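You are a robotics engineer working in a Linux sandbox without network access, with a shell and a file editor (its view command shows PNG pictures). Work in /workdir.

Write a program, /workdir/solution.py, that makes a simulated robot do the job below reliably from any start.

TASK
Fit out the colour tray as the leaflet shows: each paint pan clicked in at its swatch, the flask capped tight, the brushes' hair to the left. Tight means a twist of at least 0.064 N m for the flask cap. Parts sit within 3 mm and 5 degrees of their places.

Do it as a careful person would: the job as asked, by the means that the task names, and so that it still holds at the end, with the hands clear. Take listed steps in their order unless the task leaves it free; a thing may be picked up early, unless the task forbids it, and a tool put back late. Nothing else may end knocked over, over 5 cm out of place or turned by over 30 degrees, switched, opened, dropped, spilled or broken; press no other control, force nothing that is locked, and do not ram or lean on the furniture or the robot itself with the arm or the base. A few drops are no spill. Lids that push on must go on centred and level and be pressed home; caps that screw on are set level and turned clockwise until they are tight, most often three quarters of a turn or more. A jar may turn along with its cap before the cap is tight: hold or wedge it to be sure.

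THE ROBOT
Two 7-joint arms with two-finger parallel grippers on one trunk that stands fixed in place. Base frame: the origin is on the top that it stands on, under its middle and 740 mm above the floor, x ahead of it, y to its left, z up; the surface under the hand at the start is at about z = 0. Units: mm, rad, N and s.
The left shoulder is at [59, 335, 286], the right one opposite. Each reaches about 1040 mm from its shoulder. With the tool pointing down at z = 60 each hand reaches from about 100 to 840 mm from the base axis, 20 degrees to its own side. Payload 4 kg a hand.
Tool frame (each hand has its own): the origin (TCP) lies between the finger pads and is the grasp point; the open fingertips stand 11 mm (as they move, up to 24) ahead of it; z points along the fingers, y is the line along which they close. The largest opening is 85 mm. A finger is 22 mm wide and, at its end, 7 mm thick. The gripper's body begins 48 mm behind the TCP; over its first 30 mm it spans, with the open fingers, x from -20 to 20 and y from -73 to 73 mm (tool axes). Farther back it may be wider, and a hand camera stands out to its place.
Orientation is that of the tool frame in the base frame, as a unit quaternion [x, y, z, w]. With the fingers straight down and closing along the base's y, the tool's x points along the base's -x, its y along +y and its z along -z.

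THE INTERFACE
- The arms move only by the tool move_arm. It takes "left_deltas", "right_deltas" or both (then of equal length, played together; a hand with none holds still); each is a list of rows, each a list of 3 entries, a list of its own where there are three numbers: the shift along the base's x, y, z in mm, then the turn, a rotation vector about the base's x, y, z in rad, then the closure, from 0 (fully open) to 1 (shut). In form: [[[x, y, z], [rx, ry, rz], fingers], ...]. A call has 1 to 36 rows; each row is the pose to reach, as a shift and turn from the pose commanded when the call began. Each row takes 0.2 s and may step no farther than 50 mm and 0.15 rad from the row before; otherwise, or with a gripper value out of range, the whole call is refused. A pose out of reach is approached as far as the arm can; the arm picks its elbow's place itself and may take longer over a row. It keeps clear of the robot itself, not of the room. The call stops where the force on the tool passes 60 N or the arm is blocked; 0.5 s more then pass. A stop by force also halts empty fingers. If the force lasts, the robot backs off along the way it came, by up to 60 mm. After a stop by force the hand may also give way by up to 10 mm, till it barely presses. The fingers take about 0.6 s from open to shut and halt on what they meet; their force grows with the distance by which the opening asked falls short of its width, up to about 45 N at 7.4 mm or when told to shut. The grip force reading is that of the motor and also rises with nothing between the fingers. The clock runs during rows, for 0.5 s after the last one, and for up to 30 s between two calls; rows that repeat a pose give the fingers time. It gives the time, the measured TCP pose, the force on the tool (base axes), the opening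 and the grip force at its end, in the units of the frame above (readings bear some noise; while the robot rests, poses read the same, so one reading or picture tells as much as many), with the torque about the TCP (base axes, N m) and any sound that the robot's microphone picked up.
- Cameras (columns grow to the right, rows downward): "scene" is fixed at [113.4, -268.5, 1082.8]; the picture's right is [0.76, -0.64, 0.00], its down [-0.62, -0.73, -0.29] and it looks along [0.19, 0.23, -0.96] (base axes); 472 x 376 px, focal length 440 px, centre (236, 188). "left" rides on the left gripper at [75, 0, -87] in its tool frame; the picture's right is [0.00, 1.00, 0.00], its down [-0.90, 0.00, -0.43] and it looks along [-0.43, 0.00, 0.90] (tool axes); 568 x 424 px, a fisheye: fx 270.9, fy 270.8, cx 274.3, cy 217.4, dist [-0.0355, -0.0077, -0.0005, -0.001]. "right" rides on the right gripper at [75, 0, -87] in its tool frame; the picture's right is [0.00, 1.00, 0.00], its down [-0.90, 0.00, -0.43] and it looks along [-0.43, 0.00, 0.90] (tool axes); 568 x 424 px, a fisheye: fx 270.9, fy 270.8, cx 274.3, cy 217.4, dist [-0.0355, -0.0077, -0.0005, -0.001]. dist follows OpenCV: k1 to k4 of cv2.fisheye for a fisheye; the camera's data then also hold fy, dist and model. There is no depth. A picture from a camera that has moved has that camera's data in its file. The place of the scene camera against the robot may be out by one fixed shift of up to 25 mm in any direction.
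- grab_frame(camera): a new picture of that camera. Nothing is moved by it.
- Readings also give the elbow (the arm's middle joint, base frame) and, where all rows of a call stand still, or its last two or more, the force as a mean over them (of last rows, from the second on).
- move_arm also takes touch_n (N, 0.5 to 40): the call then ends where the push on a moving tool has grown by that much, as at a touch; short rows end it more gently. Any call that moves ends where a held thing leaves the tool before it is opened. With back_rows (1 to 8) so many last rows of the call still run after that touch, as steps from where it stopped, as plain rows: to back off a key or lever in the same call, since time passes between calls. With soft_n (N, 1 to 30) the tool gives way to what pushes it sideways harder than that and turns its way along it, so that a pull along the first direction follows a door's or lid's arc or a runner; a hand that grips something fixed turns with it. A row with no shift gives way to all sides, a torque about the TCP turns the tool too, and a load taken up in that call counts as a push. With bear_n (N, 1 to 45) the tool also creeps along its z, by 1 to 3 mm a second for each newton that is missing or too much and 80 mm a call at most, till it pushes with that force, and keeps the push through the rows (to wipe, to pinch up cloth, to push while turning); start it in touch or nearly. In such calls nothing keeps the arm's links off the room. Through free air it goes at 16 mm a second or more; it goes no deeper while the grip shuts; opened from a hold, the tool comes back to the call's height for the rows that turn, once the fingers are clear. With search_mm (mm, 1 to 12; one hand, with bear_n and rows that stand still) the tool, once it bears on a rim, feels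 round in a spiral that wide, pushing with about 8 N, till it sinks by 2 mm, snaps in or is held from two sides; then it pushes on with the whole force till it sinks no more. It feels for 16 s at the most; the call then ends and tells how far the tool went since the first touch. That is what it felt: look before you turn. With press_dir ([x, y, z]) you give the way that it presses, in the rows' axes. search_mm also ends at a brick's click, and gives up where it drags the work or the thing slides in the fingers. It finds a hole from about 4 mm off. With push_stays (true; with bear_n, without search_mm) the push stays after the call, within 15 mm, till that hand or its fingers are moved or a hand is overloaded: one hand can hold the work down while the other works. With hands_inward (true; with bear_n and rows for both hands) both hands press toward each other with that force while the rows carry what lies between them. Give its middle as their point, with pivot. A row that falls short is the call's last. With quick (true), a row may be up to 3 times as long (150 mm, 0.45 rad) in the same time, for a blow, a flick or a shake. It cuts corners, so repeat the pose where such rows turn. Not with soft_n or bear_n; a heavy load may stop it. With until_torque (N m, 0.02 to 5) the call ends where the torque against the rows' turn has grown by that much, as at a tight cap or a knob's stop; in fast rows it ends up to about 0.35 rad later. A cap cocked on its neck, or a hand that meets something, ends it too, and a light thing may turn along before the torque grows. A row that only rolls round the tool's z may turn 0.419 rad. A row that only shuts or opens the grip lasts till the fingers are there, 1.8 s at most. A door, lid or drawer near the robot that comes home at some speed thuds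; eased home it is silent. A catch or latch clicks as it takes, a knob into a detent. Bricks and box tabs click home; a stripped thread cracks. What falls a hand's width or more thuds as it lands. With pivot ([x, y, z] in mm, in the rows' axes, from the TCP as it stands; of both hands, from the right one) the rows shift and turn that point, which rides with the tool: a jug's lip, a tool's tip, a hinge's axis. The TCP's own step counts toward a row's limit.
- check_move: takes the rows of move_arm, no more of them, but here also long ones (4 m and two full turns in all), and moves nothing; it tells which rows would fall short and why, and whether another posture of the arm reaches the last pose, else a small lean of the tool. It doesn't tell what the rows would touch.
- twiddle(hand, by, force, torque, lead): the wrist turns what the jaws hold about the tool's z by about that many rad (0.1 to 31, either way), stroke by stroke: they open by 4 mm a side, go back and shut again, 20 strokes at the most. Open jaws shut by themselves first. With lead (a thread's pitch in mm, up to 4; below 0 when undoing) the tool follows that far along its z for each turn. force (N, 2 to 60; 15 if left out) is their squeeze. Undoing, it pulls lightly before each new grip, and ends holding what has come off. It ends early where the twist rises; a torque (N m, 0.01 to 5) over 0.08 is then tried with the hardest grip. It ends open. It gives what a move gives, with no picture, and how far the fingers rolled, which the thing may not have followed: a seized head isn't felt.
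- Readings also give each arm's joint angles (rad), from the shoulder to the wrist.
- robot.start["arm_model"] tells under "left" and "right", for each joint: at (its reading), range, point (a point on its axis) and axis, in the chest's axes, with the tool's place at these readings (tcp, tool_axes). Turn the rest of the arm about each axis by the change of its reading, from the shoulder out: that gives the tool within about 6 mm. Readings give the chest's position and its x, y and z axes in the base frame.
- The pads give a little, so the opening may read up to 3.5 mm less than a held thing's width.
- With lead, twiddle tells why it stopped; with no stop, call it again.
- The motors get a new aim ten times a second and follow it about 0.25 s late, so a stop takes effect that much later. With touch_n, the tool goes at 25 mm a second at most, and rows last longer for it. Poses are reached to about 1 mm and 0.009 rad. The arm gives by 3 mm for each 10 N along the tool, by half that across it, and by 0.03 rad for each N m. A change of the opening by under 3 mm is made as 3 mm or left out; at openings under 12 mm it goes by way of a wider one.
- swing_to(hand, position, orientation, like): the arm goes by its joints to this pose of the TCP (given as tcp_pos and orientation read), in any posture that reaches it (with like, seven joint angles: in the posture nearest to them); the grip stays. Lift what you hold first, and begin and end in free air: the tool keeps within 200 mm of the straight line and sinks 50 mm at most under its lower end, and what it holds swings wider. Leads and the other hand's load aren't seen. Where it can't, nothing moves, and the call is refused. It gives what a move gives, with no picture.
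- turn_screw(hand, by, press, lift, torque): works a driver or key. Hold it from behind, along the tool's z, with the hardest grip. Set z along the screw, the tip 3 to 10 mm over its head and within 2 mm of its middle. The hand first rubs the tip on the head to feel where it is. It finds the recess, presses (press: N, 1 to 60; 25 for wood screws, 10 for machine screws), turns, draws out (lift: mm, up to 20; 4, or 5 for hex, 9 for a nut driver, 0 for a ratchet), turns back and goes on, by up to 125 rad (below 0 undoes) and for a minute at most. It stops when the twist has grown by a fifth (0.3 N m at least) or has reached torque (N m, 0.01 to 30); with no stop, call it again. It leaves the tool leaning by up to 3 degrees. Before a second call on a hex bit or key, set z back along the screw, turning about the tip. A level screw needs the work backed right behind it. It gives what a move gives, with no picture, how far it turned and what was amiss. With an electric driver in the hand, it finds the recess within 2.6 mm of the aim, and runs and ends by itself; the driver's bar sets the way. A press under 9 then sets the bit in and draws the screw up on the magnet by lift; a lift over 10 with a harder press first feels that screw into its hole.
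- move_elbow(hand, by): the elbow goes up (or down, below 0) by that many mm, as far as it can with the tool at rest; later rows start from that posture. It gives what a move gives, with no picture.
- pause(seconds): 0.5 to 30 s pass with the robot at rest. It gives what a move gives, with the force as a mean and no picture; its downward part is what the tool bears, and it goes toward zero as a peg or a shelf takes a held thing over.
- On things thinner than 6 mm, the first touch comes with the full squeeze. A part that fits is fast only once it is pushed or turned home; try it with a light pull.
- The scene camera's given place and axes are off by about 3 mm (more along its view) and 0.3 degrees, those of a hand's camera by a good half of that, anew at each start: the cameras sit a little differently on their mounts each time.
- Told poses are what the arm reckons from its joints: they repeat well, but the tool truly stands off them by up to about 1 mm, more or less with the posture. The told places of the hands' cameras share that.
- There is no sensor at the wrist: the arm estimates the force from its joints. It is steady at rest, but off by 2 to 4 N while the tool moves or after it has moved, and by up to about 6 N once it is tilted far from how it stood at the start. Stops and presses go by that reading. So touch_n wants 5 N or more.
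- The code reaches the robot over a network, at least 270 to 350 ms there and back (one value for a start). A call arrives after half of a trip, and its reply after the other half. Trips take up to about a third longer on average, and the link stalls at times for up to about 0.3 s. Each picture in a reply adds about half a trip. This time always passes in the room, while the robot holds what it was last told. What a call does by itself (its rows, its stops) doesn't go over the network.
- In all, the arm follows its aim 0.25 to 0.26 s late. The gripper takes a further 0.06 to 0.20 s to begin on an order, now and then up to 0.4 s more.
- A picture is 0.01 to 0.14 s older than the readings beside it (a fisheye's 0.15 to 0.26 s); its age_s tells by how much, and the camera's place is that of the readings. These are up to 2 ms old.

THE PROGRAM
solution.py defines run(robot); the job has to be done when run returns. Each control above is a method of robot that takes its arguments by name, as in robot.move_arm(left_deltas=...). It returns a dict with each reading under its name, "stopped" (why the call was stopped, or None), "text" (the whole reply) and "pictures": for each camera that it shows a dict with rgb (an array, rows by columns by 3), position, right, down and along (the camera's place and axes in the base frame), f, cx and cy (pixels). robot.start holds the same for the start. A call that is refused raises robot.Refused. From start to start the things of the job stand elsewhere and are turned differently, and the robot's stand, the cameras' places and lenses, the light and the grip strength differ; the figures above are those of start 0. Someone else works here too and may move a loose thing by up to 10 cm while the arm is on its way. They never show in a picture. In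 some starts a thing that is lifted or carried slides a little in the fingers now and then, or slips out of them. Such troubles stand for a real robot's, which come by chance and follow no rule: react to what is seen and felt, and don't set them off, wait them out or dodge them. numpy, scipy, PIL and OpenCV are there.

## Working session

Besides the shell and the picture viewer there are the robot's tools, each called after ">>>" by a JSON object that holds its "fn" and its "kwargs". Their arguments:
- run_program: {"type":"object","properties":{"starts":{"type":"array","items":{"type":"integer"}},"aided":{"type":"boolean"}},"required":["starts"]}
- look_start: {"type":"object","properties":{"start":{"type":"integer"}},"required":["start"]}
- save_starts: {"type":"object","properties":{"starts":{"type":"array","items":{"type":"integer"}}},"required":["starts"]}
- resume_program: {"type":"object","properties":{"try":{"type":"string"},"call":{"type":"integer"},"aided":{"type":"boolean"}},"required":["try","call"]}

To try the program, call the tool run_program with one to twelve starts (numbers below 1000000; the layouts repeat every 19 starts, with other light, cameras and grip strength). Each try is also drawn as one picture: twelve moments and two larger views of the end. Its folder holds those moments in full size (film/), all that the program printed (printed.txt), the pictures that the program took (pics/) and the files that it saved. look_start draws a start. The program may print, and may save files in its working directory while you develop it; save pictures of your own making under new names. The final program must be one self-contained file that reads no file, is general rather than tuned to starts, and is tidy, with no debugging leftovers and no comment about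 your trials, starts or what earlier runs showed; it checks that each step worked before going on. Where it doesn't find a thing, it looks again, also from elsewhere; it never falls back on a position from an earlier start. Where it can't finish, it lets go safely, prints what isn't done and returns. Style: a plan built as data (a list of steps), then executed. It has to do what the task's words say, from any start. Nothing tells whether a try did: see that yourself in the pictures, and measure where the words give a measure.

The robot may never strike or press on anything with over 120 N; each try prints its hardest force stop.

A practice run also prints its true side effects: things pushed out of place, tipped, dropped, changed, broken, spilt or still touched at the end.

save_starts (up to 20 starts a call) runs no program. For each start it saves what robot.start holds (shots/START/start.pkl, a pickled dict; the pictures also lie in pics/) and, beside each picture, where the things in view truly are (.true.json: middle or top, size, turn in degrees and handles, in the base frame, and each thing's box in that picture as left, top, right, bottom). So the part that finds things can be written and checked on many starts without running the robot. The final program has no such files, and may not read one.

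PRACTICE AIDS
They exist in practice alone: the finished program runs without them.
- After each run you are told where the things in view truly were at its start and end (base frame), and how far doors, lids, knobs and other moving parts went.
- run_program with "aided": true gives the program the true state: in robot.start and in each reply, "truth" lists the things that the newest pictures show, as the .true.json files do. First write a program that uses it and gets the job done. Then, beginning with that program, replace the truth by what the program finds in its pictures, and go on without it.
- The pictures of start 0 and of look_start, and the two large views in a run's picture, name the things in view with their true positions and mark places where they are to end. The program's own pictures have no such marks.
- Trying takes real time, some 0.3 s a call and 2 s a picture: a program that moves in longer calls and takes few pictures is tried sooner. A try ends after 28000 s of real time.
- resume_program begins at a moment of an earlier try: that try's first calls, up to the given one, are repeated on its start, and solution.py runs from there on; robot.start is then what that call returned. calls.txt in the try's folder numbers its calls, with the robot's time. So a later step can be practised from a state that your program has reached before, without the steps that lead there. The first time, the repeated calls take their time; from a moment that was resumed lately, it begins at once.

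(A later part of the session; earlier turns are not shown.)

```bash
cd /workdir; cat src/d_find.py
```

```text
# ---------------------------------------------------------------- finding things

def tray_pattern(step, filled):
    """The tray's light and dark areas as a square picture, with the even part taken out."""
    ticks = np.arange(-200, 201, step)
    x, y = np.meshgrid(ticks, ticks)

    def box(middle, size):
        return (np.abs(x - middle[0]) < size[0] / 2) & (np.abs(y - middle[1]) < size[-1] / 2)

    pattern = 2.0 * box((0, 0), (306, 184)) - box((0, 0), TRAY)
    for well, kind in WELLS.items():
        pattern[box(well, kind.well)] = 0.3 if well in filled else -0.6
    for rail in RAILS:
        pattern[box((rail, -64), (9, 50))] = -0.6
    pattern = cv2.GaussianBlur(pattern.astype(np.float32), (0, 0), 0.8)
    return pattern - cv2.GaussianBlur(pattern, (0, 0), 20 / step)


def refit_tray(view, pose, filled):
    """The tray near a known pose, or None."""
    fit = fit_edges(view, tray_edges(filled), pose, np.array([6, 6, 2.0]), SLIDE_AND_RISE)
    return fit if fit.share > 0.5 and fit.seen > 0.2 else None


def find_tray(view, filled):
    """The tray anywhere in the picture, or None."""
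    step = 4
    image, valid, points = view.from_above(view.place + 110 * view.axes[2], 440, PLATE, step)
    level = np.log(image.min(2) + 30)
    spread = [cv2.GaussianBlur(a.astype(np.float32), (0, 0), 20 / step) for a in (level * valid, valid)]
    relief = (np.clip(level - spread[0] / (spread[1] + 1e-6), -0.3, 0.3) * valid).astype(np.float32)
    pattern, peaks = tray_pattern(step, filled), []
    for degrees in range(0, 360, 3):
        spin = cv2.getRotationMatrix2D(((len(pattern) - 1) / 2,) * 2, -degrees, 1)
        scores = cv2.filter2D(relief, -1, cv2.warpAffine(pattern, spin, pattern.shape), borderType=cv2.BORDER_CONSTANT)
        _, score, _, (column, row) = cv2.minMaxLoc(scores)
        peaks.append((score, *points[row, column, :2], degrees * DEG))
    fits = [refit_tray(view, Pose.flat(x, y, 0, yaw), filled) for _, x, y, yaw in sorted(peaks)[-4:]]
    return max(filter(None, fits), key=lambda fit: fit.share, default=None)


def calibrate(views, fits):
    """The camera's mount and the tray's pose that explain several pictures of the tray together."""
    def misses(guess):
        tray, found = Pose.flat(guess[6], guess[7], 0, guess[8] / 1000), []
        for view, fit in zip(views, fits):
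            view.set_mount(guess[:6])
            points, pixels, normals = fit.matches
            found.append(((view.pixels(tray.at(points)) - pixels) * normals).sum(1))
        return np.concatenate(found)

    guess = np.array([0] * 6 + [*fits[0].pose.place[:2], 1000 * fits[0].pose.yaw], float)
    for _ in range(2):
        now = misses(guess)
        slopes = np.stack([(misses(guess + 0.01 * e) - now) / 0.01 for e in np.eye(9)], 1)
        guess = guess + robust_step(slopes, -now, [1, 1, 1, 0.3, 0.3, 0.3, 0, 0, 0])
    return guess[:6], Pose.flat(guess[6], guess[7], 0, guess[8] / 1000)


@dataclass(eq=False)
class Sighting:
    kind: Kind
    pose: Pose
    tint: np.ndarray     # its colour, as tint_of gives it
    share: float         # of its edges that were found
    distance: float      # from the camera
    score: float = 0.9   # how well its outline stood out
    votes: list = field(default_factory=list)    # the share in each picture that should show it

    @property
    def support(self):
        return np.count_nonzero(self.votes)

    @property
    def quality(self):
        agreement = (self.support + 0.5) / (len(self.votes) + 1)
        return self.score * agreement + 0.3 * sum(self.votes) / max(self.support, 1)

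    @property
    def doubtful(self):
        return (self.quality < 0.72 and self.support < 4) or (self.support < 2 and self.distance > 330)

    def overlaps(self, other):
        return apart(self.pose.place, other.pose.place) < 0.4 * (min(self.kind.size) + min(other.kind.size))

    def repeats(self, other):
        return self.kind is other.kind and apart(self.pose.place, other.pose.place) < 5

    def put_to_vote(self, view):
        again = sight(view, self.kind, self.pose)
        if again and apart(again.pose.place, self.pose.place) < 3.5:
            self.votes.append(again.share)
        elif view.covers(self.pose.at(self.kind.edges[:, :3])):
            self.votes.append(0.0)


def hsv(colour):
    return cv2.cvtColor(np.float32([[colour]]), cv2.COLOR_RGB2HSV)[0, 0]


def tint_of(hue, saturation, brightness):
    """A colour as a point, so that like colours lie close together. Bright light washes out the vivid ones."""
    return min(saturation, 0.55) * unit(hue * DEG) + 0.5 * math.log(min(brightness, 1.65) + 0.01) * UP


def appearance(view, kind, pose):
    """The colour of what lies at this pose, and whether it looks like a thing of this kind on the table."""
    face, around = view.colours(pose.at(kind.face)), view.colours(pose.at(kind.halo))
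    if len(face) < 30 or len(around) < 10:
        return None, False
    colour, table = np.median(face, 0), view.grey if kind is BRUSH else np.median(around, 0)
    hue, saturation, brightness = hsv(colour / (table + 1))
    mottle = np.linalg.norm(face - colour, axis=1).mean() / (np.linalg.norm(colour) + 20)
    even = kind is BRUSH or np.mean(np.linalg.norm(around - table, axis=1) < 0.25 * np.linalg.norm(table)) > 0.4
    likely = (even and hsv(table / view.grey)[1] < 0.2 and saturation <= kind.saturation and mottle <= kind.mottle
              and kind.brightness[0] < brightness < kind.brightness[1])
    if likely and kind.warm is not None:
        warm = view.colours(pose.at(kind.warm))
        warm_hue, warm_saturation, _ = hsv(np.median(warm, 0) / (table + 1)) if len(warm) else (0, 0, 0)
        likely = 12 < warm_hue < 55 and warm_saturation > kind.warmth
    return tint_of(hue, saturation, brightness), likely


def sight(view, kind, pose, reach=(3, 3, 6), score=0.9):
    """A thing of this kind lying near this pose, or None."""
    freedoms = SLIDE[:2] if kind.round else SLIDE
    fit = fit_edges(view, kind.edges, pose, np.array(reach[:len(freedoms)], float), freedoms)
    tint, likely = appearance(view, kind, fit.pose)
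    distance = np.linalg.norm(view.place - fit.pose.place)
    unmistakable = distance < 210 and fit.share > 0.6 and tint is not None
    if fit.share > 0.3 and fit.seen > 0.8 and (likely or unmistakable):
        return Sighting(kind, fit.pose, tint, fit.share, distance, score)
    return None


def find_parts(view, kinds, skip):
    """All things of these kinds whose outlines show in the picture, but for those at places to skip."""
    step, level, margin, bins = 1.7, 11, 45, 18
    image, valid, points = view.from_above(view.place + 90 * view.axes[2], 400, level, step)
    gx, gy = (cv2.Sobel(image, cv2.CV_32F, *order) / 8 for order in ((1, 0), (0, 1)))
    xx, yy, xy = (np.einsum('ijk,ijk->ij', a, b) for a, b in ((gx, gx), (gy, gy), (gx, gy)))
    scale = 100 * valid / (xx + yy + 5.0 ** 2)
    edgeness = [np.pad((((xx - yy) * math.cos(a) + 2 * xy * math.sin(a)) * scale).astype(np.int16), margin)
                for a in np.linspace(0, 2 * math.pi, bins, endpoint=False)]
    found, n = [], len(valid)
    for kind in kinds:
        zoom = (view.place[2] - level) / (view.place[2] - kind.height)
        ring = outline(0, kind.size, spacing=kind.radius / 4)
        yaws = [0] if kind.round else np.linspace(0, 2 * math.pi / kind.symmetry,
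                                                  int(2 * kind.radius / kind.symmetry), endpoint=False)
        scores = np.zeros((len(yaws), n, n), np.int16)
        for score, yaw in zip(scores, yaws):
            cells = np.rint(about_z(yaw).apply(ring[:, :3]) * min(zoom, 1.3) / step).astype(int) + margin
            ways = np.rint((np.arctan2(ring[:, 4], ring[:, 3]) + yaw) / math.pi * bins).astype(int) % bins
            for (column, row, _), way in zip(cells, ways):
                score += edgeness[way][row:row + n, column:column + n]
        best = scores.max(0)
        peaks = (best > 55 * len(ring)) & (best >= cv2.dilate(best, np.ones((13, 13))))
        for row, column in np.argwhere(peaks):
            x, y, _ = view.place + (points[row, column] - view.place) / zoom
            pose = Pose.flat(x, y, 0, yaws[scores[:, row, column].argmax()])
            if not skip(pose.place) and appearance(view, kind, pose)[1]:
                found.append(sight(view, kind, pose, score=best[row, column] / 100 / len(ring)))
    return list(filter(None, found))


def find_brushes(view):
    """Red and blue handles of a brush's length that have hair at one end."""
    step = 1.5
    image, valid, points = view.from_above(view.place + 90 * view.axes[2], 400, 16, step)
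    hue, saturation, _ = cv2.split(cv2.cvtColor(image / view.grey, cv2.COLOR_RGB2HSV))
    found = []
    for wanted, tolerance in ((0, 11), (218, 20)):
        mask = valid & (np.abs(wrap(hue - wanted, 360)) < tolerance) & (saturation > 0.4)
        mask = cv2.morphologyEx(mask.astype(np.uint8), cv2.MORPH_CLOSE, np.ones((3, 3)))
        for contour in cv2.findContours(mask, cv2.RETR_EXTERNAL, cv2.CHAIN_APPROX_NONE)[0]:
            thickness, length = step * np.sort(cv2.minAreaRect(contour)[1])
            if 80 < length < 120 and thickness < 16:
                rim = points[contour[:, 0, 1], contour[:, 0, 0]]
                axis = np.linalg.svd(rim - rim.mean(0), full_matrices=False)[2][0]
                poses = [Pose.flat(*(rim.mean(0) - 24 * way)[:2], 11.5, heading(way)) for way in (axis, -axis)]
                both = filter(None, (sight(view, BRUSH, pose, (3, 3, 1)) for pose in poses))
                found.append(max(both, key=lambda one: one.share, default=None))
    return list(filter(None, found))
```

```bash
cd /workdir; cat src/e_arm.py
```

```text
# ---------------------------------------------------------------- the arms

DOWN = Rot.from_quat([0, 1, 0, 0])
UPPER_ARM, FOREARM, HAND = 420.8, 314.3, 309.5    # the last from the wrist to the TCP
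LEAST_SPAN, MOST_SPAN = 238.0, 690.0              # from the shoulder to the wrist
OPEN = 85.0


class Mishap(Exception):
    """Something didn't go as it should; the message tells what."""


def tool_turn(yaw, lean):
    """Fingers down, closing across the yaw and leaning about that line (below 0: toward the camera)."""
    return about_z(yaw) * DOWN * Rot.from_rotvec([0, lean, 0])


def yaw_and_lean(turn):
    yaw = heading(turn.apply([0, 1.0, 0])) - math.pi / 2
    return yaw, math.asin(-turn.apply(UP) @ unit(yaw))


def fingertips(opening):
    """How far the fingertips stand ahead of the TCP."""
    return math.sqrt(57 ** 2 - (opening / 2 - 6) ** 2) - 33.1


def hand_balls(pose, opening):
    """The fingers, knuckles, camera and wrist as rows of middle and radius."""
    tip, inner = fingertips(opening), opening / 2
    finger = [(x, inner + 3.5, tip - 3.5, 3.5) for x in (-7.5, 0, 7.5)]
    finger += [(x, inner + 6, tip - 18, 6) for x in (-5, 5)]
    finger += [(0, inner + 13, tip - 40, 13), (0, inner / 2 + 32, -58, 20)]
    body = [(75, 0, -100, 28), (45, 0, -120, 28), (0, 0, -100, 42)] + [(0, 0, z, 48) for z in (-160, -230, -HAND)]
    balls = np.array([(x, side * y, z, r) for x, y, z, r in finger for side in (-1, 1)] + body, float)
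    return np.column_stack([pose.at(balls[:, :3]), balls[:, 3]])


def steps_along(path):
    """Poses along a path (a function of 0 to 1), no farther apart than a row may step."""
    count = 1
    while True:
        poses = [path(k / count) for k in range(count + 1)]
        excess = max(max(np.linalg.norm(a.place - b.place) / 48, (a.turn * b.turn.inv()).magnitude() / 0.145)
                     for a, b in zip(poses, poses[1:]))
        if excess <= 1:
            return poses[1:]
        count = math.ceil(count * excess)


def line(start, goal):
    spin = (goal.turn * start.turn.inv()).as_rotvec()
    return steps_along(lambda t: start.moved(t * (goal.place - start.place), t * spin))


def raised(pose, height):
    return pose.moved(max(0.0, height - pose.place[2]) * UP)


class Arm:
    def __init__(self, robot, side):
        self.robot, self.side = robot, side
        self.outward = 1 if side == 'left' else -1
        self.shoulder = np.array([60.0, 330.0 * self.outward, 286.0])
        self.reply = robot.start
        self.opening = OPEN          # as last asked for
        self.mount = np.zeros(6)     # how the camera sits against its told place
        self.clicked = False         # whether the last thing heard was a part snapping in

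    def reading(self, name):
        return np.array(self.reply[f'{self.side}_{name}'], float)

    @property
    def pose(self):
        return Pose(self.reading('tcp_pos'), Rot.from_quat(self.reading('orientation')))

    @property
    def width(self):
        return float(self.reading('gripper_width'))

    def look(self):
        return View(self.robot.grab_frame(camera=self.side)['pictures'][self.side], self.width, self.mount)

    def station(self, bearing, radius, height, roll, lean):
        """A pose given in degrees and mm about the shoulder, mirrored for the two arms."""
        bearing = -self.outward * bearing * DEG
        return Pose(self.shoulder * [1, 1, 0] + radius * unit(bearing) + height * UP,
                    tool_turn(bearing + self.outward * roll * DEG, lean * DEG))

    def wrist(self, pose):
        return pose.at([0, 0, -HAND]) - self.shoulder

    def polar(self, pose, roll_near=math.pi):
        """The wrist's radius, bearing and height from the shoulder, the tool's roll from that bearing, its lean."""
        wrist, (yaw, lean) = self.wrist(pose), yaw_and_lean(pose.turn)
        bearing = heading(wrist)
        return np.array([math.hypot(*wrist[:2]), bearing, wrist[2], roll_near + wrap(yaw - bearing - roll_near), lean])

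    def from_polar(self, polar):
        radius, bearing, height, roll, lean = polar
        radius = max(radius, math.sqrt(max(0.0, LEAST_SPAN ** 2 - height ** 2)))
        turn = tool_turn(bearing + roll, lean)
        return Pose(self.shoulder + radius * unit(bearing) + height * UP + turn.apply(HAND * UP), turn)

    def reaches(self, pose):
        """The last joint can't roll the camera through the side that faces the shoulder."""
        _, bearing, _, roll, _ = self.polar(pose)
        span = np.linalg.norm(self.wrist(pose))
        return LEAST_SPAN < span < MOST_SPAN and abs(roll - math.pi) < 163 * DEG and abs(bearing) < 160 * DEG

    def forearm_balls(self, pose):
        """The forearm with the elbow up, thicker toward the elbow, whose place is less sure."""
        wrist = self.wrist(pose)
        span = min(np.linalg.norm(wrist), UPPER_ARM + FOREARM - 1)
        rise = math.asin(wrist[2] / span) + math.acos((UPPER_ARM ** 2 + span ** 2 - FOREARM ** 2) / (2 * UPPER_ARM * span))
        elbow = UPPER_ARM * (math.cos(rise) * unit(heading(wrist)) + math.sin(rise) * UP)
        return np.array([(*(self.shoulder + wrist + t * (elbow - wrist)), 48 + 25 * t) for t in (0.25, 0.5, 0.75, 1)])

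    def ends(self, goal, height):
        """The polar places at that height over the tool and over the goal."""
        rolled = math.pi - self.outward * self.reading('joint angles')[6]
        return self.polar(raised(self.pose, height), rolled), self.polar(raised(goal, height))

    def detours(self, a, b):
        """Rows of polar places by which to go round something on the way from a to b."""
        bearings = (a[1], b[1], (a[1] + b[1]) / 2, -self.outward * 55 * DEG)
        rows = []
        for level, attitude in itertools.product((max(a[2], b[2]), max(a[2], b[2]) + 110), (a[3:], b[3:])):
            rows += [([radius, bearing, level, *attitude],) for radius in (a[0], b[0], 240) for bearing in bearings]
            rows += [([240, a[1], level, *attitude], [240, b[1], level, *end[3:]]) for end in (a, b)]
        return [tuple(map(np.array, row)) for row in rows if math.hypot(row[0][0], row[0][2]) < MOST_SPAN]

    def route(self, goal, height, vias=()):
        """Straight up to the height, round the shoulder by way of those polar places, and straight down."""
        start, (a, b) = self.pose, self.ends(goal, height)
        first, last = raised(start, height), raised(goal, height)
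        poses = line(start, first) + [first] if first.place[2] > start.place[2] + 5 else []
        for p, q in itertools.pairwise([a, *vias, b]):
            poses += steps_along(lambda t: self.from_polar(p + t * (q - p)) if t else [start, *poses][-1])
        poses += [last] + line(last, goal) if last.place[2] > goal.place[2] + 5 else []
        return poses + [goal]

    def rows(self, poses, openings):
        here = self.pose
        return [[list(pose.place - here.place), list((pose.turn * here.turn.inv()).as_rotvec()), 1 - opening / OPEN]
                for pose, opening in zip(poses, openings)]

    def can_follow(self, poses):
        poses = poses[::-1][::math.ceil(len(poses) / 36)][::-1]
        reply = self.robot.check_move(**{f'{self.side}_deltas': self.rows(poses, itertools.repeat(self.opening))})
        return 'fall short' not in reply['text']

    def move(self, poses, opening=None, **options):
        """Runs through the poses; returns why it was stopped, or None."""
        self.opening = self.opening if opening is None else opening
        for first in range(0, len(poses), 36):
            rows = self.rows(poses[first:first + 36], itertools.repeat(self.opening))
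            self.reply = self.robot.move_arm(**{f'{self.side}_deltas': rows}, **options)
            for sound in re.findall(r'\b(snap|pop)\b', self.reply['text']):
                self.clicked = sound == 'snap'
            if self.reply['stopped']:
                break
        return self.reply['stopped']

    def feel_along(self, *poses, force):
        """Goes slowly from pose to pose, and stops at a touch."""
        return self.move([row for leg in itertools.pairwise([self.pose, *poses]) for row in line(*leg)], touch_n=force)

    def rise(self, by):
        self.move(line(self.pose, self.pose.moved(by * UP)))

    def let_go(self):
        here = self.pose
        self.move([here, here.moved(35 * UP)], min(OPEN, self.width + 11))

    def grip(self, opening):
        self.move([self.pose], opening)

    def follow(self, route, opening=None):
        stopped = self.move(route, opening)
        if stopped and 'left the tool' in stopped:
            raise Mishap('it slipped out of the fingers')
        if stopped or np.linalg.norm(self.pose.place - route[-1].place) > 6:
            raise Mishap(f'the {self.side} hand did not arrive')

    def mind_elbow(self):
        """Brings the elbow back up if it has drifted to one side."""
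        aside = (self.reading('elbow') - self.shoulder) @ unit(heading(self.wrist(self.pose)) + math.pi / 2)
        if not -230 < aside * self.outward < 120:
            self.reply = self.robot.move_elbow(hand=self.side, by=150)
```

```bash
cd /workdir; cat src/f_bench.py
```

```text
# ---------------------------------------------------------------- what is known of the table

@dataclass
class Block:
    """An upright box or cylinder that the hands keep clear of."""
    pose: Pose
    size: tuple
    height: float

    def gaps(self, balls):
        points = self.pose.inverse().at(balls[:, :3])
        across = np.hypot(points[:, :1], points[:, 1:2]) if len(self.size) == 1 else np.abs(points[:, :2])
        beyond = np.column_stack([across, np.abs(points[:, 2] - self.height / 2)]) - np.append(self.size, self.height) / 2
        return np.linalg.norm(np.maximum(beyond, 0), axis=1) + np.minimum(beyond.max(1), 0) - balls[:, 3]


def least_gaps(blocks, balls):
    return np.min([block.gaps(balls) for block in blocks], axis=0)


def with_radius(points, radius):
    return np.column_stack([points, np.broadcast_to(radius, len(points))])


ROBOT = [Block(Pose.flat(0, 0, 0, 0), (104,), 110), Block(Pose.flat(0, 0, 0, 0), (28,), 1100),
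         Block(Pose.flat(0, 0, 90, 0), (150, 56), 22),
         Block(Pose.flat(60, 330, 0, 0), (100,), 340), Block(Pose.flat(60, -330, 0, 0), (100,), 340)]


PARKING = (350, 450)    # radius and height at which a hand waits, straight ahead of its shoulder


def parked(outward):
    """The room that an arm takes up while it waits."""
    return [Block(Pose.flat(60 + PARKING[0], 330 * outward, PARKING[1] - 20, 0), (160,), 400),
            Block(Pose.flat(90, 330 * outward, 280, 0), (180,), 500)]


class Chart:
    """Where the table is bare, and where leaflets, walls or other large things stand."""
    STEP, CORNER = 5.0, np.array([-400.0, -900.0])

    def __init__(self, views, blocks):
        """The blocks are the things of the job; their places count as bare."""
        cells = self.CORNER + self.STEP * np.moveaxis(np.indices((260, 360)), 0, 2)
        points, votes = np.dstack([cells, np.zeros(cells.shape[:2])]), 0
        for view in views:
            pixels, distance = view.pixels(points), np.linalg.norm(points - view.place, axis=2)
            colours = view.sample(pixels) / view.grey
            light = colours.max(2)
            grey = (np.ptp(colours, axis=2) < np.where(light < 0.85, 0.21, 0.13) * light) & (light > 0.3) & (light < 1.3)
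            votes = votes + (2 * grey - 1) * view.shows(pixels) * (distance < 750) / distance ** 2
        known = least_gaps(blocks + ROBOT, with_radius(points.reshape(-1, 3) + 12 * UP, 14)).reshape(votes.shape) < 0
        _, labels = cv2.connectedComponents(self.wide_parts((votes > 0) | known, 25).astype(np.uint8), connectivity=4)
        bare = ~self.wide_parts(labels != np.bincount(labels[known]).argmax(), 15)
        behind = cells[:, 0, 0] < 0
        free = bare | (self.distances(self.wide_parts(~bare, 130)) < -30)
        free[behind] |= free[behind.sum()]
        self.to_clutter, self.to_tall = self.distances(bare), self.distances(free)

    def wide_parts(self, mask, width):
        disc = cv2.getStructuringElement(cv2.MORPH_ELLIPSE, (int(width / self.STEP) | 1,) * 2)
        return cv2.morphologyEx(mask.astype(np.uint8), cv2.MORPH_OPEN, disc) > 0

    def distances(self, mask):
        """To the edge of the mask; below 0 outside it."""
        inner, outer = (cv2.distanceTransform(side.astype(np.uint8), cv2.DIST_L2, 5) for side in (mask, ~mask))
        return self.STEP * (inner - outer)

    def read(self, grid, points):
        cells = np.clip(np.rint((points[:, :2] - self.CORNER) / self.STEP).astype(int), 0, np.array(grid.shape) - 1)
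        return grid[cells[:, 0], cells[:, 1]]

    def room(self, points):
        """How far the bare table reaches round each point."""
        return self.read(self.to_clutter, points)

    def gaps(self, balls):
        """To the tall things, of which those ahead lean back, and to clutter, which is taken to be low."""
        back = np.clip(0.55 * balls[:, 2:3], 0, 150) * unit(0)
        tall = np.maximum(self.read(self.to_tall, balls), self.read(self.to_tall, balls[:, :3] - back))
        return tall - balls[:, 3], np.maximum(self.room(balls), balls[:, 2] - 40) - balls[:, 3]


class Bench:
    def __init__(self):
        self.tray, self.chart, self.plan, self.sightings = None, None, [], []

    @property
    def filled(self):
        return [step.well for step in self.plan if step.done]

    def home(self, step):
        return self.tray * Pose.flat(*step.well, step.level, 0)

    def follow_tray(self, view):
        """Updates the tray's pose from a picture; tells whether it was seen."""
        fit = refit_tray(view, self.tray, self.filled) if self.tray else None
        if fit is None or fit.share < 0.75:
            fits = filter(None, (fit, find_tray(view, self.filled)))
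            fit = max(fits, key=lambda fit: fit.share, default=None)
        if fit is None or fit.share < 0.6:
            return False
        self.tray = Pose.flat(*fit.pose.place[:2], 0, fit.pose.yaw)
        return True

    def read_swatches(self, views):
        """The paints in the order of the pans' wells."""
        palette, costs = np.array([tint_of(*colour) for colour in PAINTS.values()]), 0.05 * (1 - np.eye(12))
        for cost, swatch in zip(costs, SWATCHES):
            points = self.tray.at(patch(PLATE, (14, 4), swatch))
            colours = [np.median(view.colours(points), 0) / view.grey for view in views if view.covers(points)]
            if colours:
                cost += ((palette - tint_of(*hsv(np.median(colours, 0)))) ** 2).sum(1)
        return [list(PAINTS)[k] for k in linear_sum_assignment(costs)[1]]

    def off_limits(self, place):
        on_tray = (np.abs(self.tray.inverse().at(place)[:2]) < np.array(TRAY) / 2).all()
        return on_tray or not -100 < place[0] < 680

    def take_in(self, views):
        """Adds the loose things that these pictures show, and lets the pictures vote on all known ones."""
        kinds = {step.kind for step in self.plan if not step.done}
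        found = [one for view in views for one in find_parts(view, kinds - {BRUSH}, self.off_limits)]
        found += [one for view in views for one in find_brushes(view) if not self.off_limits(one.pose.place)]
        for one in sorted(found, key=lambda one: one.distance):
            twin = next((other for other in self.sightings if one.repeats(other)), None)
            if twin:
                twin.score = max(twin.score, one.score)
            else:
                self.sightings.append(one)
        for one, view in itertools.product(self.sightings, views):
            one.put_to_vote(view)

    def draw_chart(self, views):
        things = [one for one in self.things().values() if one.support > 1]
        self.chart = Chart(views, self.tray_blocks() + [Block(one.pose, one.kind.size, one.kind.top) for one in things])

    def forget(self, thing):
        self.sightings = [one for one in self.sightings if not one.overlaps(thing)]

    def spots(self):
        """The sightings in groups that lie at one place, so that only one of each group can be true."""
        groups = []
        for one in sorted(self.sightings, key=lambda one: -one.quality):
            group = next((group for group in groups if one.overlaps(group[0])), None)
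            if group:
                group.append(one)
            elif one.quality > 0.4:
                groups.append([one])
        return groups

    def things(self):
        """For the steps still to do, the sightings that suit them best, all taken together."""
        steps, spots = [step for step in self.plan if not step.done], self.spots()
        choices = [[max(spot, key=step.likeness) for spot in spots] for step in steps]
        worth = np.full((len(steps), len(spots) + len(steps)), 0.5)
        for row, step, choice in zip(worth, steps, choices):
            row[:len(spots)] = [step.likeness(one) for one in choice]
        return {steps[i]: choices[i][j] for i, j in zip(*linear_sum_assignment(-worth)) if j < len(spots)}

    def tray_blocks(self):
        blocks = [Block(self.tray, TRAY, PLATE)]
        blocks += [Block(self.tray * Pose.flat(x, -64, 0, 0), (8, 50), RAIL_TOP) for x in RAILS]
        return blocks + [Block(self.home(step), step.kind.size, step.kind.top) for step in self.plan if step.done]

    def blocks(self, but=None):
        loose = [spot[0] for spot in self.spots() if spot[0].quality > 0.55 and not (but and spot[0].overlaps(but))]
        return self.tray_blocks() + [Block(one.pose, one.kind.size, one.kind.top) for one in loose]

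    def risk(self, arm, pose, hand):
        """How near the arm comes to the robot itself and to the room; the hand's balls are in the base frame."""
        balls = np.vstack([hand, arm.forearm_balls(pose)])
        to_robot = least_gaps(ROBOT + parked(-arm.outward), balls).min()
        to_tall, to_clutter = (gaps.min() for gaps in self.chart.gaps(balls)) if self.chart else (99, 99)
        return (0.1 * max(0, 30 - to_robot) + 2 * max(0, -to_robot)
                + 0.06 * max(0, 25 - to_tall) + 0.4 * max(0, -to_tall) + 0.1 * max(0, -to_clutter))

    def awkwardness(self, arm, pose, opening, blocks):
        """How ill a tool pose suits the arm and the room round it; infinite where it can't be taken."""
        if not arm.reaches(pose):
            return math.inf
        hand, span = hand_balls(pose, opening), np.linalg.norm(arm.wrist(pose))
        near = [block for block in blocks if apart(block.pose.place, pose.place) < 160 + max(block.size) / 2]
        to_things = least_gaps(near, hand).min() if near else 99
        cost = (self.risk(arm, pose, hand) + 0.4 * max(0, 4 - to_things) + 3 * max(0, -to_things)
                + 0.02 * max(0, span - 560) + 0.2 * max(0, 255 - span))
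        return cost if cost < 35 else math.inf

    def safe_route(self, arm, goal, height, opening, then=()):
        """The poses of a way to the goal that keeps clear and that the arm can follow, or None."""
        def risk_at(polar):
            pose = arm.from_polar(polar)
            return self.risk(arm, pose, hand_balls(pose, opening))

        def cost(vias):
            legs = list(itertools.pairwise([first, *vias, last]))
            lengths = [np.abs((b - a) * [1, a[0], 1, 100, HAND]).max() for a, b in legs]
            worst = max(risk_at(a + t * (b - a)) for (a, b), length in zip(legs, lengths)
                        for t in np.linspace(0, 1, int(length / 45) + 2))
            return worst + 0.002 * sum(lengths) * bool(vias)

        def ways():
            if cost(()) < max(risk_at(first), risk_at(last)) + 1:
                yield ()
            yield from sorted([(), *arm.detours(first, last)], key=cost)[:4]

        first, last = arm.ends(goal, height)
        routes = (arm.route(goal, height, vias) for vias in ways())
        return next((route for route in routes if arm.can_follow([*route, *then])), None)
```

```bash
cd /workdir; cat src/g_job.py
```

```text
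# ---------------------------------------------------------------- seating a held part

TIGHT = 0.064    # N m
PITCH = 2.5      # of the cap's thread


class Flaw(Exception):
    """A part has been left at its place, but not as it should be."""


def lower_in(arm, goal, force):
    """Lines up over the goal and goes down till the part touches."""
    arm.feel_along(goal.moved(10 * UP), goal.moved(-3 * UP), force=force)


def above(arm, goal):
    return arm.pose.place[2] - goal.place[2]


def feel_round(arm, force):
    """For a part that has come down on the rim."""
    arm.move([arm.pose] * 3, bear_n=force, search_mm=3.5)


def press(arm, force):
    arm.feel_along(arm.pose.moved(-40 * UP), force=force)


def lay_in(arm, goal):
    """For a part that drops into its well or notch."""
    lower_in(arm, goal, 7)
    for _ in range(2):
        if 1.6 < above(arm, goal) < 7:
            feel_round(arm, 10)
    if above(arm, goal) > 1.6:
        return False
    arm.let_go()
    return True


def click_in(arm, goal):
    """For a pan. If it doesn't snap in while it is held, the fingertips press it home."""
    arm.clicked = False
    lower_in(arm, goal, 8)
    if 2.8 < above(arm, goal) < 7 and not arm.clicked:
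        feel_round(arm, 20)
    if not arm.clicked:
        if above(arm, goal) > 2.8:
            return False
        press(arm, 18)
    arm.let_go()
    for force in (20, 32):
        if not arm.clicked:
            arm.grip(12)
            press(arm, force)
            arm.rise(20)
    if not arm.clicked:
        raise Flaw('it lies in its well, but no click was heard')
    return True


def twist_held(arm):
    """Turns the cap on a little with a firm grip, and measures the twist as the torque that goes on opening."""
    opening, slack = arm.opening, arm.reading('moment')[2]
    arm.grip(CAP.size[0] - 8)
    for _ in range(4):
        arm.move([arm.pose.moved(spin=-0.1 * UP)] * 2)
        if arm.reading('moment')[2] - slack > 2.5 * TIGHT:
            break
    loaded = arm.reading('moment')[2]
    arm.grip(opening)
    return loaded - arm.reading('moment')[2]


def twiddle(arm, by, **options):
    arm.reply = arm.robot.twiddle(hand=arm.side, by=by, force=25, **options)
    arm.opening = arm.width
    return abs(arm.reply['fingers rolled'])


def screw_on(arm, goal):
    """For the cap. One that jams at once or never comes tight is undone again."""
    lower_in(arm, goal, 6)
    if above(arm, goal) > 6.5:
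        feel_round(arm, 8)
    if above(arm, goal) > 6.5:
        return False
    rolled = 0.0
    for _ in range(3):
        rolled += twiddle(arm, 13, torque=2 * TIGHT, lead=PITCH)
        if arm.reply['stopped'] and twist_held(arm) > 1.5 * TIGHT:
            if rolled < 2.5:
                break
            arm.let_go()
            return True
    twiddle(arm, -min(rolled + 2, 13), lead=-PITCH)
    arm.grip(CAP.size[0] - 8)
    return False


# ---------------------------------------------------------------- the plan

@dataclass(eq=False)
class Step:
    name: str
    kind: Kind
    well: tuple          # where on the tray it belongs
    level: float         # the height of its foot there
    seat: object         # the function that seats it
    colour: tuple = None
    done: bool = False

    def likeness(self, sighting):
        if sighting.kind is not self.kind:
            return 0.0
        off = np.linalg.norm(sighting.tint - tint_of(*self.colour)) if self.colour else 0.0
        return sighting.quality - 0.5 * math.tanh(8 * off ** 2)


def make_plan(paints):
    """The leaflet's steps, in its order."""
    return [*(Step(f'{paint} pan', PAN, well, FLOOR, click_in, PAINTS[paint]) for paint, well in zip(paints, PAN_WELLS)),
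            Step('eraser', ERASER, (62, 2), FLOOR, lay_in),
            Step('mixing tile', TILE, (94, -60), FLOOR, lay_in),
            Step('back cup', CUP, (122, 60), FLOOR, lay_in),
            Step('front cup', CUP, (122, 2), FLOOR, lay_in),
            Step('flask', FLASK, (62, 60), FLOOR, lay_in),
            Step('flask cap', CAP, (62, 60), FLOOR + FLASK.height, screw_on),
            Step('red brush', BRUSH, (-54, -50), NOTCH, lay_in, (4, 0.62, 1.35)),
            Step('blue brush', BRUSH, (-54, -78), NOTCH, lay_in, (219, 0.58, 1.25))]


# Bearing toward the middle, radius, height, roll and lean of the poses from which a hand looks the table over.
LOOKOUTS = [(-10, 240, 240, 35, 0), (-10, 240, 240, 70, -10), (40, 300, 190, 70, 25), (50, 300, 190, 105, 0),
            (10, 300, 240, 180, 10)]
MORE_LOOKOUTS = [(5, 390, 240, 35, 5), (10, 250, 190, 35, 25), (70, 260, 190, 35, 25), (40, 420, 240, 35, 0),
                 (80, 240, 200, 105, 0), (0, 330, 200, 270, 10), (0, 240, 200, 90, -15), (20, 400, 220, 150, 10)]
TRAVEL = 110.0    # an empty hand's height on its way
DETOUR = 14.0     # the cost of setting a part down on the way, on the scale of Bench.awkwardness


# ---------------------------------------------------------------- doing it

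@dataclass(eq=False)
class Hold:
    """A way to grip a part: the tool's pose in the part's axes, and the width that the fingers meet."""
    tool: Pose
    width: float
    lean: float
    final: bool      # whether the part can be seated when held like this

    @property
    def opening(self):
        return self.width + 16


@functools.cache
def holds(kind):
    found = []
    for lean in np.radians([0] if kind is BRUSH else [0, -8, -16, -23, -30, -36, -42]):
        for quarters in np.arange(0, 4, 0.25 if kind.round else 1):
            width = kind.size[0 if kind.round or quarters % 2 else 1]
            turn = tool_turn(quarters * math.pi / 2, lean)
            tips = max(kind.tips, 1.5 + 11 * math.sin(-lean)) if lean else kind.tips
            if width < 65:
                tool = Pose(tips * UP - fingertips(width) * turn.apply(UP), turn)
                found.append(Hold(tool, width, lean, lean == 0 and width == kind.size[-1]))
    return found


class Job:
    def __init__(self, robot):
        self.arms = [Arm(robot, 'right'), Arm(robot, 'left')]
        self.arm = self.arms[1]      # the one at work; the other one is parked
        self.bench = Bench()
        self.hold = None             # how it holds a part, if it does
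        self.held = None             # that part's pose in the tool's axes

    def park(self):
        arm = self.arm
        roll = np.clip(math.degrees(arm.polar(arm.pose)[3]), 25, 335)
        arm.travel(arm.station(0, *PARKING, arm.outward * roll, 0), TRAVEL + 40)

    def switch_to(self, arm):
        if arm is not self.arm:
            self.park()
            self.arm = arm

    def look_from(self, arm, lookout):
        self.switch_to(arm)
        arm.travel(arm.station(*lookout), TRAVEL + 40, OPEN)
        return arm.look()

    def survey(self):
        """Looks the table over with both hands, sets their cameras right by the tray, and makes the plan."""
        bench, everything = self.bench, []
        for arm in self.arms:
            views, seen = [], []
            for lookout in LOOKOUTS + MORE_LOOKOUTS:
                views.append(self.look_from(arm, lookout))
                if lookout[0] > 0 and bench.follow_tray(views[-1]):
                    fits = [(view, refit_tray(view, bench.tray, ())) for view in views]
                    seen = [(view, fit) for view, fit in fits if fit and fit.share > 0.75]
                if len(views) >= len(LOOKOUTS) and len(seen) >= 2:
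                    break
            if seen:
                arm.mount, bench.tray = calibrate(*zip(*seen))
            for view in views:
                view.set_mount(arm.mount)
            everything += views
        if bench.tray is None:
            raise Mishap('the tray was not found')
        bench.plan = make_plan(bench.read_swatches(everything))
        bench.take_in(everything)

    def locate(self, step):
        """The step's part; if it is missing or in doubt, the hands look for it from elsewhere."""
        untried = list(itertools.product(self.arms, MORE_LOOKOUTS + LOOKOUTS))
        while True:
            thing = self.bench.things().get(step)
            if thing and not (thing.doubtful and untried):
                return thing
            if not untried:
                raise Mishap('it was not found')
            if thing:
                untried.sort(key=lambda way: apart(way[0].station(*way[1]).at([75, 0, 220]), thing.pose.place))
            else:
                untried.sort(key=lambda way: way[0] is not self.arm)
            self.bench.take_in([self.look_from(*untried.pop(0))])

    def ways_home(self, arm, step, blocks):
        """The final holds that the arm can take at the step's well, each with its cost."""
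        home, ways = self.bench.home(step), []
        for hold in filter(lambda hold: hold.final, holds(step.kind)):
            tool = home * hold.tool
            cost = self.bench.awkwardness(arm, tool, hold.width + 11, blocks)
            if cost < math.inf:
                ways.append((cost + 0.02 * apart(tool.at([75, 0, 0]), self.bench.tray.place), hold))
        return ways

    def best_way_home(self, arm, step, ways, hold, start):
        """Of those ways, the best for a part that is held like this and comes from that tool pose."""
        roll, options = arm.polar(start)[3], [(math.inf, None)]
        for cost, way in ways if hold.final else ():
            if step.kind is not BRUSH or way is hold:
                options.append((cost + 0.3 * abs(arm.polar(self.bench.home(step) * way.tool)[3] - roll), way))
        return min(options, key=lambda option: option[0])

    def ways_to_take(self, step, pose, blocks, candidates, detour):
        """Rows of cost, arm and hold for taking a part at this pose, and whether it can then go straight home."""
        for arm in self.arms:
            ways, roll = self.ways_home(arm, step, blocks), arm.polar(arm.pose)[3]
            for hold in candidates:
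                tool = pose * hold.tool
                cost = self.bench.awkwardness(arm, tool, hold.opening, blocks)
                if cost < math.inf:
                    onward, _ = self.best_way_home(arm, step, ways, hold, tool)
                    cost += 0.3 * abs(arm.polar(tool)[3] - roll) + 2 * (arm is not self.arm) - 4 * hold.lean
                    yield cost + min(onward, detour), arm, hold, onward < detour

    def choose(self, step, thing, failed, detour):
        """The hold for taking the part, with the right arm at work, and whether it can go straight home."""
        options = self.ways_to_take(step, thing.pose, self.bench.blocks(but=thing), holds(step.kind), detour)
        for _, arm, hold, direct in sorted(options, key=lambda way: way[0] + 5 * failed.count(way[1:3]))[:12]:
            self.switch_to(arm)
            if arm.can_follow(arm.route(arm.pose, thing.pose * hold.tool, TRAVEL)):
                return hold, direct
        raise Mishap('no hand can take it')

    def pick(self, step, thing, hold):
        arm, kind, bench = self.arm, step.kind, self.bench
        blocks, tool = bench.blocks(but=thing), thing.pose * hold.tool
        clear = max(thing.pose.place[2] + kind.top + 18, self.tallest([tool], 60, blocks) + 8)
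        arm.travel(tool.moved((clear - thing.pose.place[2] - kind.tips) * UP), TRAVEL, hold.opening)
        view = arm.look()
        seen = sight(view, kind, thing.pose, (7, 7, 10))
        bench.forget(thing)
        if seen is None or seen.share < 0.5:
            raise Mishap('it is not where it was seen')
        seen.votes = [seen.share] * 2
        bench.sightings.append(seen)
        bench.views.append(view)
        if step.colour and bench.things().get(step) is not seen:
            raise Mishap('from near, this is another one')
        bench.forget(seen)
        tool = seen.pose * hold.tool
        arm.feel_along(tool.moved(min(kind.top - kind.tips + 6, 30) * UP), tool, force=12)
        if arm.pose.place[2] > tool.place[2] + 2.5:
            raise Mishap('the fingers met something on the way down')
        arm.grip(max(0.0, hold.width - 8))
        if not -4 < arm.width - hold.width < 1.5:
            raise Mishap('the fingers did not close on it')
        landed = seen.pose.inverse() * arm.pose
        across = hold.tool.turn.apply([0, 1.0, 0])
        self.hold, self.held = hold, Pose(landed.place - (landed.place @ across) * across, hold.tool.turn).inverse()

    @staticmethod
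    def tallest(poses, radius, blocks):
        """The top of the tallest block within the radius of these poses, as seen from above."""
        places = np.array([pose.place for pose in poses])
        tops = [block.pose.place[2] + block.height for block in blocks
                if block.gaps(with_radius(places * [1, 1, 0] + block.pose.place[2] * UP, radius)).min() < 0]
        return max(tops, default=0.0)

    def carry(self, step, goal, level):
        """Carries the part, clear of what is on the way, till it hangs over the goal with its foot at that level."""
        arm, tool = self.arm, goal * self.held.inverse()
        hang = tool.place[2] - goal.place[2]
        route = arm.route(arm.pose, tool, TRAVEL)
        height = self.tallest(route, step.kind.radius + 50 - 120 * self.hold.lean, self.bench.blocks()) + 12
        arm.travel(raised(tool, level + hang), max(height, level) + hang)
        if arm.width < self.hold.width - 5:
            raise Mishap('it slipped out of the fingers')

    def check_held(self, view, step):
        """Follows the part if it has slid in the fingers."""
        tool = self.arm.pose
        view.gap = 1.03 * self.hold.width + 1
        freedoms = np.hstack([tool.turn.apply(np.eye(3)[:2]), np.zeros((2, 3))])
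        fit = fit_edges(view, step.kind.edges, tool * self.held, np.array([5, 1.5]), freedoms)
        if fit.share > 0.6 and np.linalg.norm(fit.pose.place - (tool * self.held).place) > 2.3:
            self.held = tool.inverse() * fit.pose

    def bring_home(self, step):
        arm, bench = self.arm, self.bench
        for _ in range(4):
            _, way = self.best_way_home(arm, step, self.ways_home(arm, step, bench.blocks()), self.hold, arm.pose)
            if way is None:
                raise Mishap('this hand cannot bring it to its place')
            relabel = Pose(np.zeros(3), self.hold.tool.turn * way.tool.turn.inv())
            self.hold, self.held, home = way, self.held * relabel, bench.home(step)
            self.carry(step, home, max(block.pose.place[2] + block.height for block in bench.tray_blocks()) + 5)
            view = arm.look()
            if not bench.follow_tray(view):
                raise Mishap('the tray is not where it was seen')
            self.check_held(view, step)
            now = bench.home(step)
            if apart(home.place, now.place) > 10 or abs(wrap(home.yaw - now.yaw)) > 5 * DEG:
                continue
            if step.seat(arm, now * self.held.inverse()):
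                arm.let_go()
                self.hold, step.done = None, True
                return
            arm.rise(15)
        raise Mishap('it does not go in')

    def free_spots(self, step, blocks):
        """Rows of cost and place on the bare table, well within reach of an arm that can seat the part."""
        bench, kind = self.bench, step.kind
        efforts = [min((cost for cost, _ in self.ways_home(arm, step, blocks)), default=math.inf) for arm in self.arms]
        takers = [arm for arm, effort in zip(self.arms, efforts) if effort <= min(efforts) + 4]
        spots = np.array([(x, y, 5) for x in range(140, 560, 20) for y in range(-440, 441, 20)], float)
        room = least_gaps(blocks + ROBOT, with_radius(spots, kind.radius))
        stretch = np.min([np.maximum(0, np.abs(np.hypot(*(spots - arm.shoulder).T[:2]) - 430) - 155) + 8 * (arm is not self.arm)
                          for arm in takers], axis=0)
        costs = (0.3 * np.maximum(0, 35 - room) + 0.2 * np.maximum(0, bench.outside(spots) + kind.radius)
                 + 0.3 * stretch + 0.003 * np.linalg.norm(spots - self.arm.pose.place, axis=1))
        found = []
        for k in np.argsort(costs):
            if room[k] > 8 and len(found) < 12 and all(apart(spots[k], other) > 45 for _, other in found):
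                area = spots[k] * [1, 1, 0] + patch(0, (2 * kind.radius + 20,) * 2)
                found.append((costs[k] + 4 * (not any(view.shows_table(area) for view in bench.views)), spots[k]))
        return found

    def resting_poses(self, step):
        """Poses at which the held part can be set down, first those with the easiest way home."""
        arm, blocks, rows = self.arm, self.bench.blocks(), []
        roll, final = arm.polar(arm.pose)[3], [hold for hold in holds(step.kind) if hold.final]

        def effort(goal):
            tool = goal * self.held.inverse()
            return self.bench.awkwardness(arm, tool, self.hold.opening, blocks) + 0.5 * abs(arm.polar(tool)[3] - roll)

        for cost, spot in self.free_spots(step, blocks):
            goal = min((Pose.flat(*spot[:2], 0, yaw) for yaw in np.radians(range(0, 360, 30))), key=effort)
            onward = min((way[0] for way in self.ways_to_take(step, goal, blocks, final, 3 * DETOUR)), default=99)
            rows.append((cost + effort(goal) + onward, goal))
        return [goal for cost, goal in sorted(rows, key=lambda row: row[0]) if cost < math.inf]

    def set_down(self, step):
        arm = self.arm
        for goal in self.resting_poses(step):
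            tool = goal * self.held.inverse()
            if arm.can_follow(arm.route(arm.pose, tool, TRAVEL)):
                self.carry(step, goal, 20)
                arm.feel_along(tool.moved(-3 * UP), force=6)
                arm.let_go()
                self.hold = None
                tint = tint_of(*step.colour) if step.colour else np.zeros(3)
                self.bench.sightings.append(Sighting(step.kind, goal, tint, 1.0, 0.0, votes=[1.0, 1.0]))
                return
        raise Mishap('there is no room to set it down')

    def recover(self, step):
        """Frees the hand and looks down on the place of a mishap."""
        arm = self.arm
        if self.hold and arm.width > self.hold.width - 5:
            arm.rise(15)
            self.set_down(step)
        elif arm.pose.place[2] < TRAVEL:
            arm.grip(max(arm.opening, min(OPEN, arm.width + 11)))
        self.hold = None
        arm.move(line(arm.pose, raised(arm.pose, TRAVEL)))
        arm.travel(raised(arm.pose, 210), TRAVEL, OPEN)
        view = arm.look()
        self.bench.follow_tray(view)
        self.bench.take_in([view])

    def carry_out(self, step):
        failed, detour = [], DETOUR
        for _ in range(8):
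            thing, hold = self.locate(step), None
            try:
                hold, direct = self.choose(step, thing, failed, detour)
                self.pick(step, thing, hold)
                if direct:
                    return self.bring_home(step)
                self.set_down(step)
                detour += DETOUR
            except Mishap as mishap:
                print(f'{step.name}: {mishap}')
                failed.append((self.arm, hold))
                self.recover(step)


def run(robot):
    job = Job(robot)
    job.survey()
    for step in job.bench.plan:
        try:
            job.carry_out(step)
        except Mishap as mishap:
            print(f'{step.name}: {mishap}')
    job.park()
    print('not done:', [step.name for step in job.bench.plan if not step.done])
```

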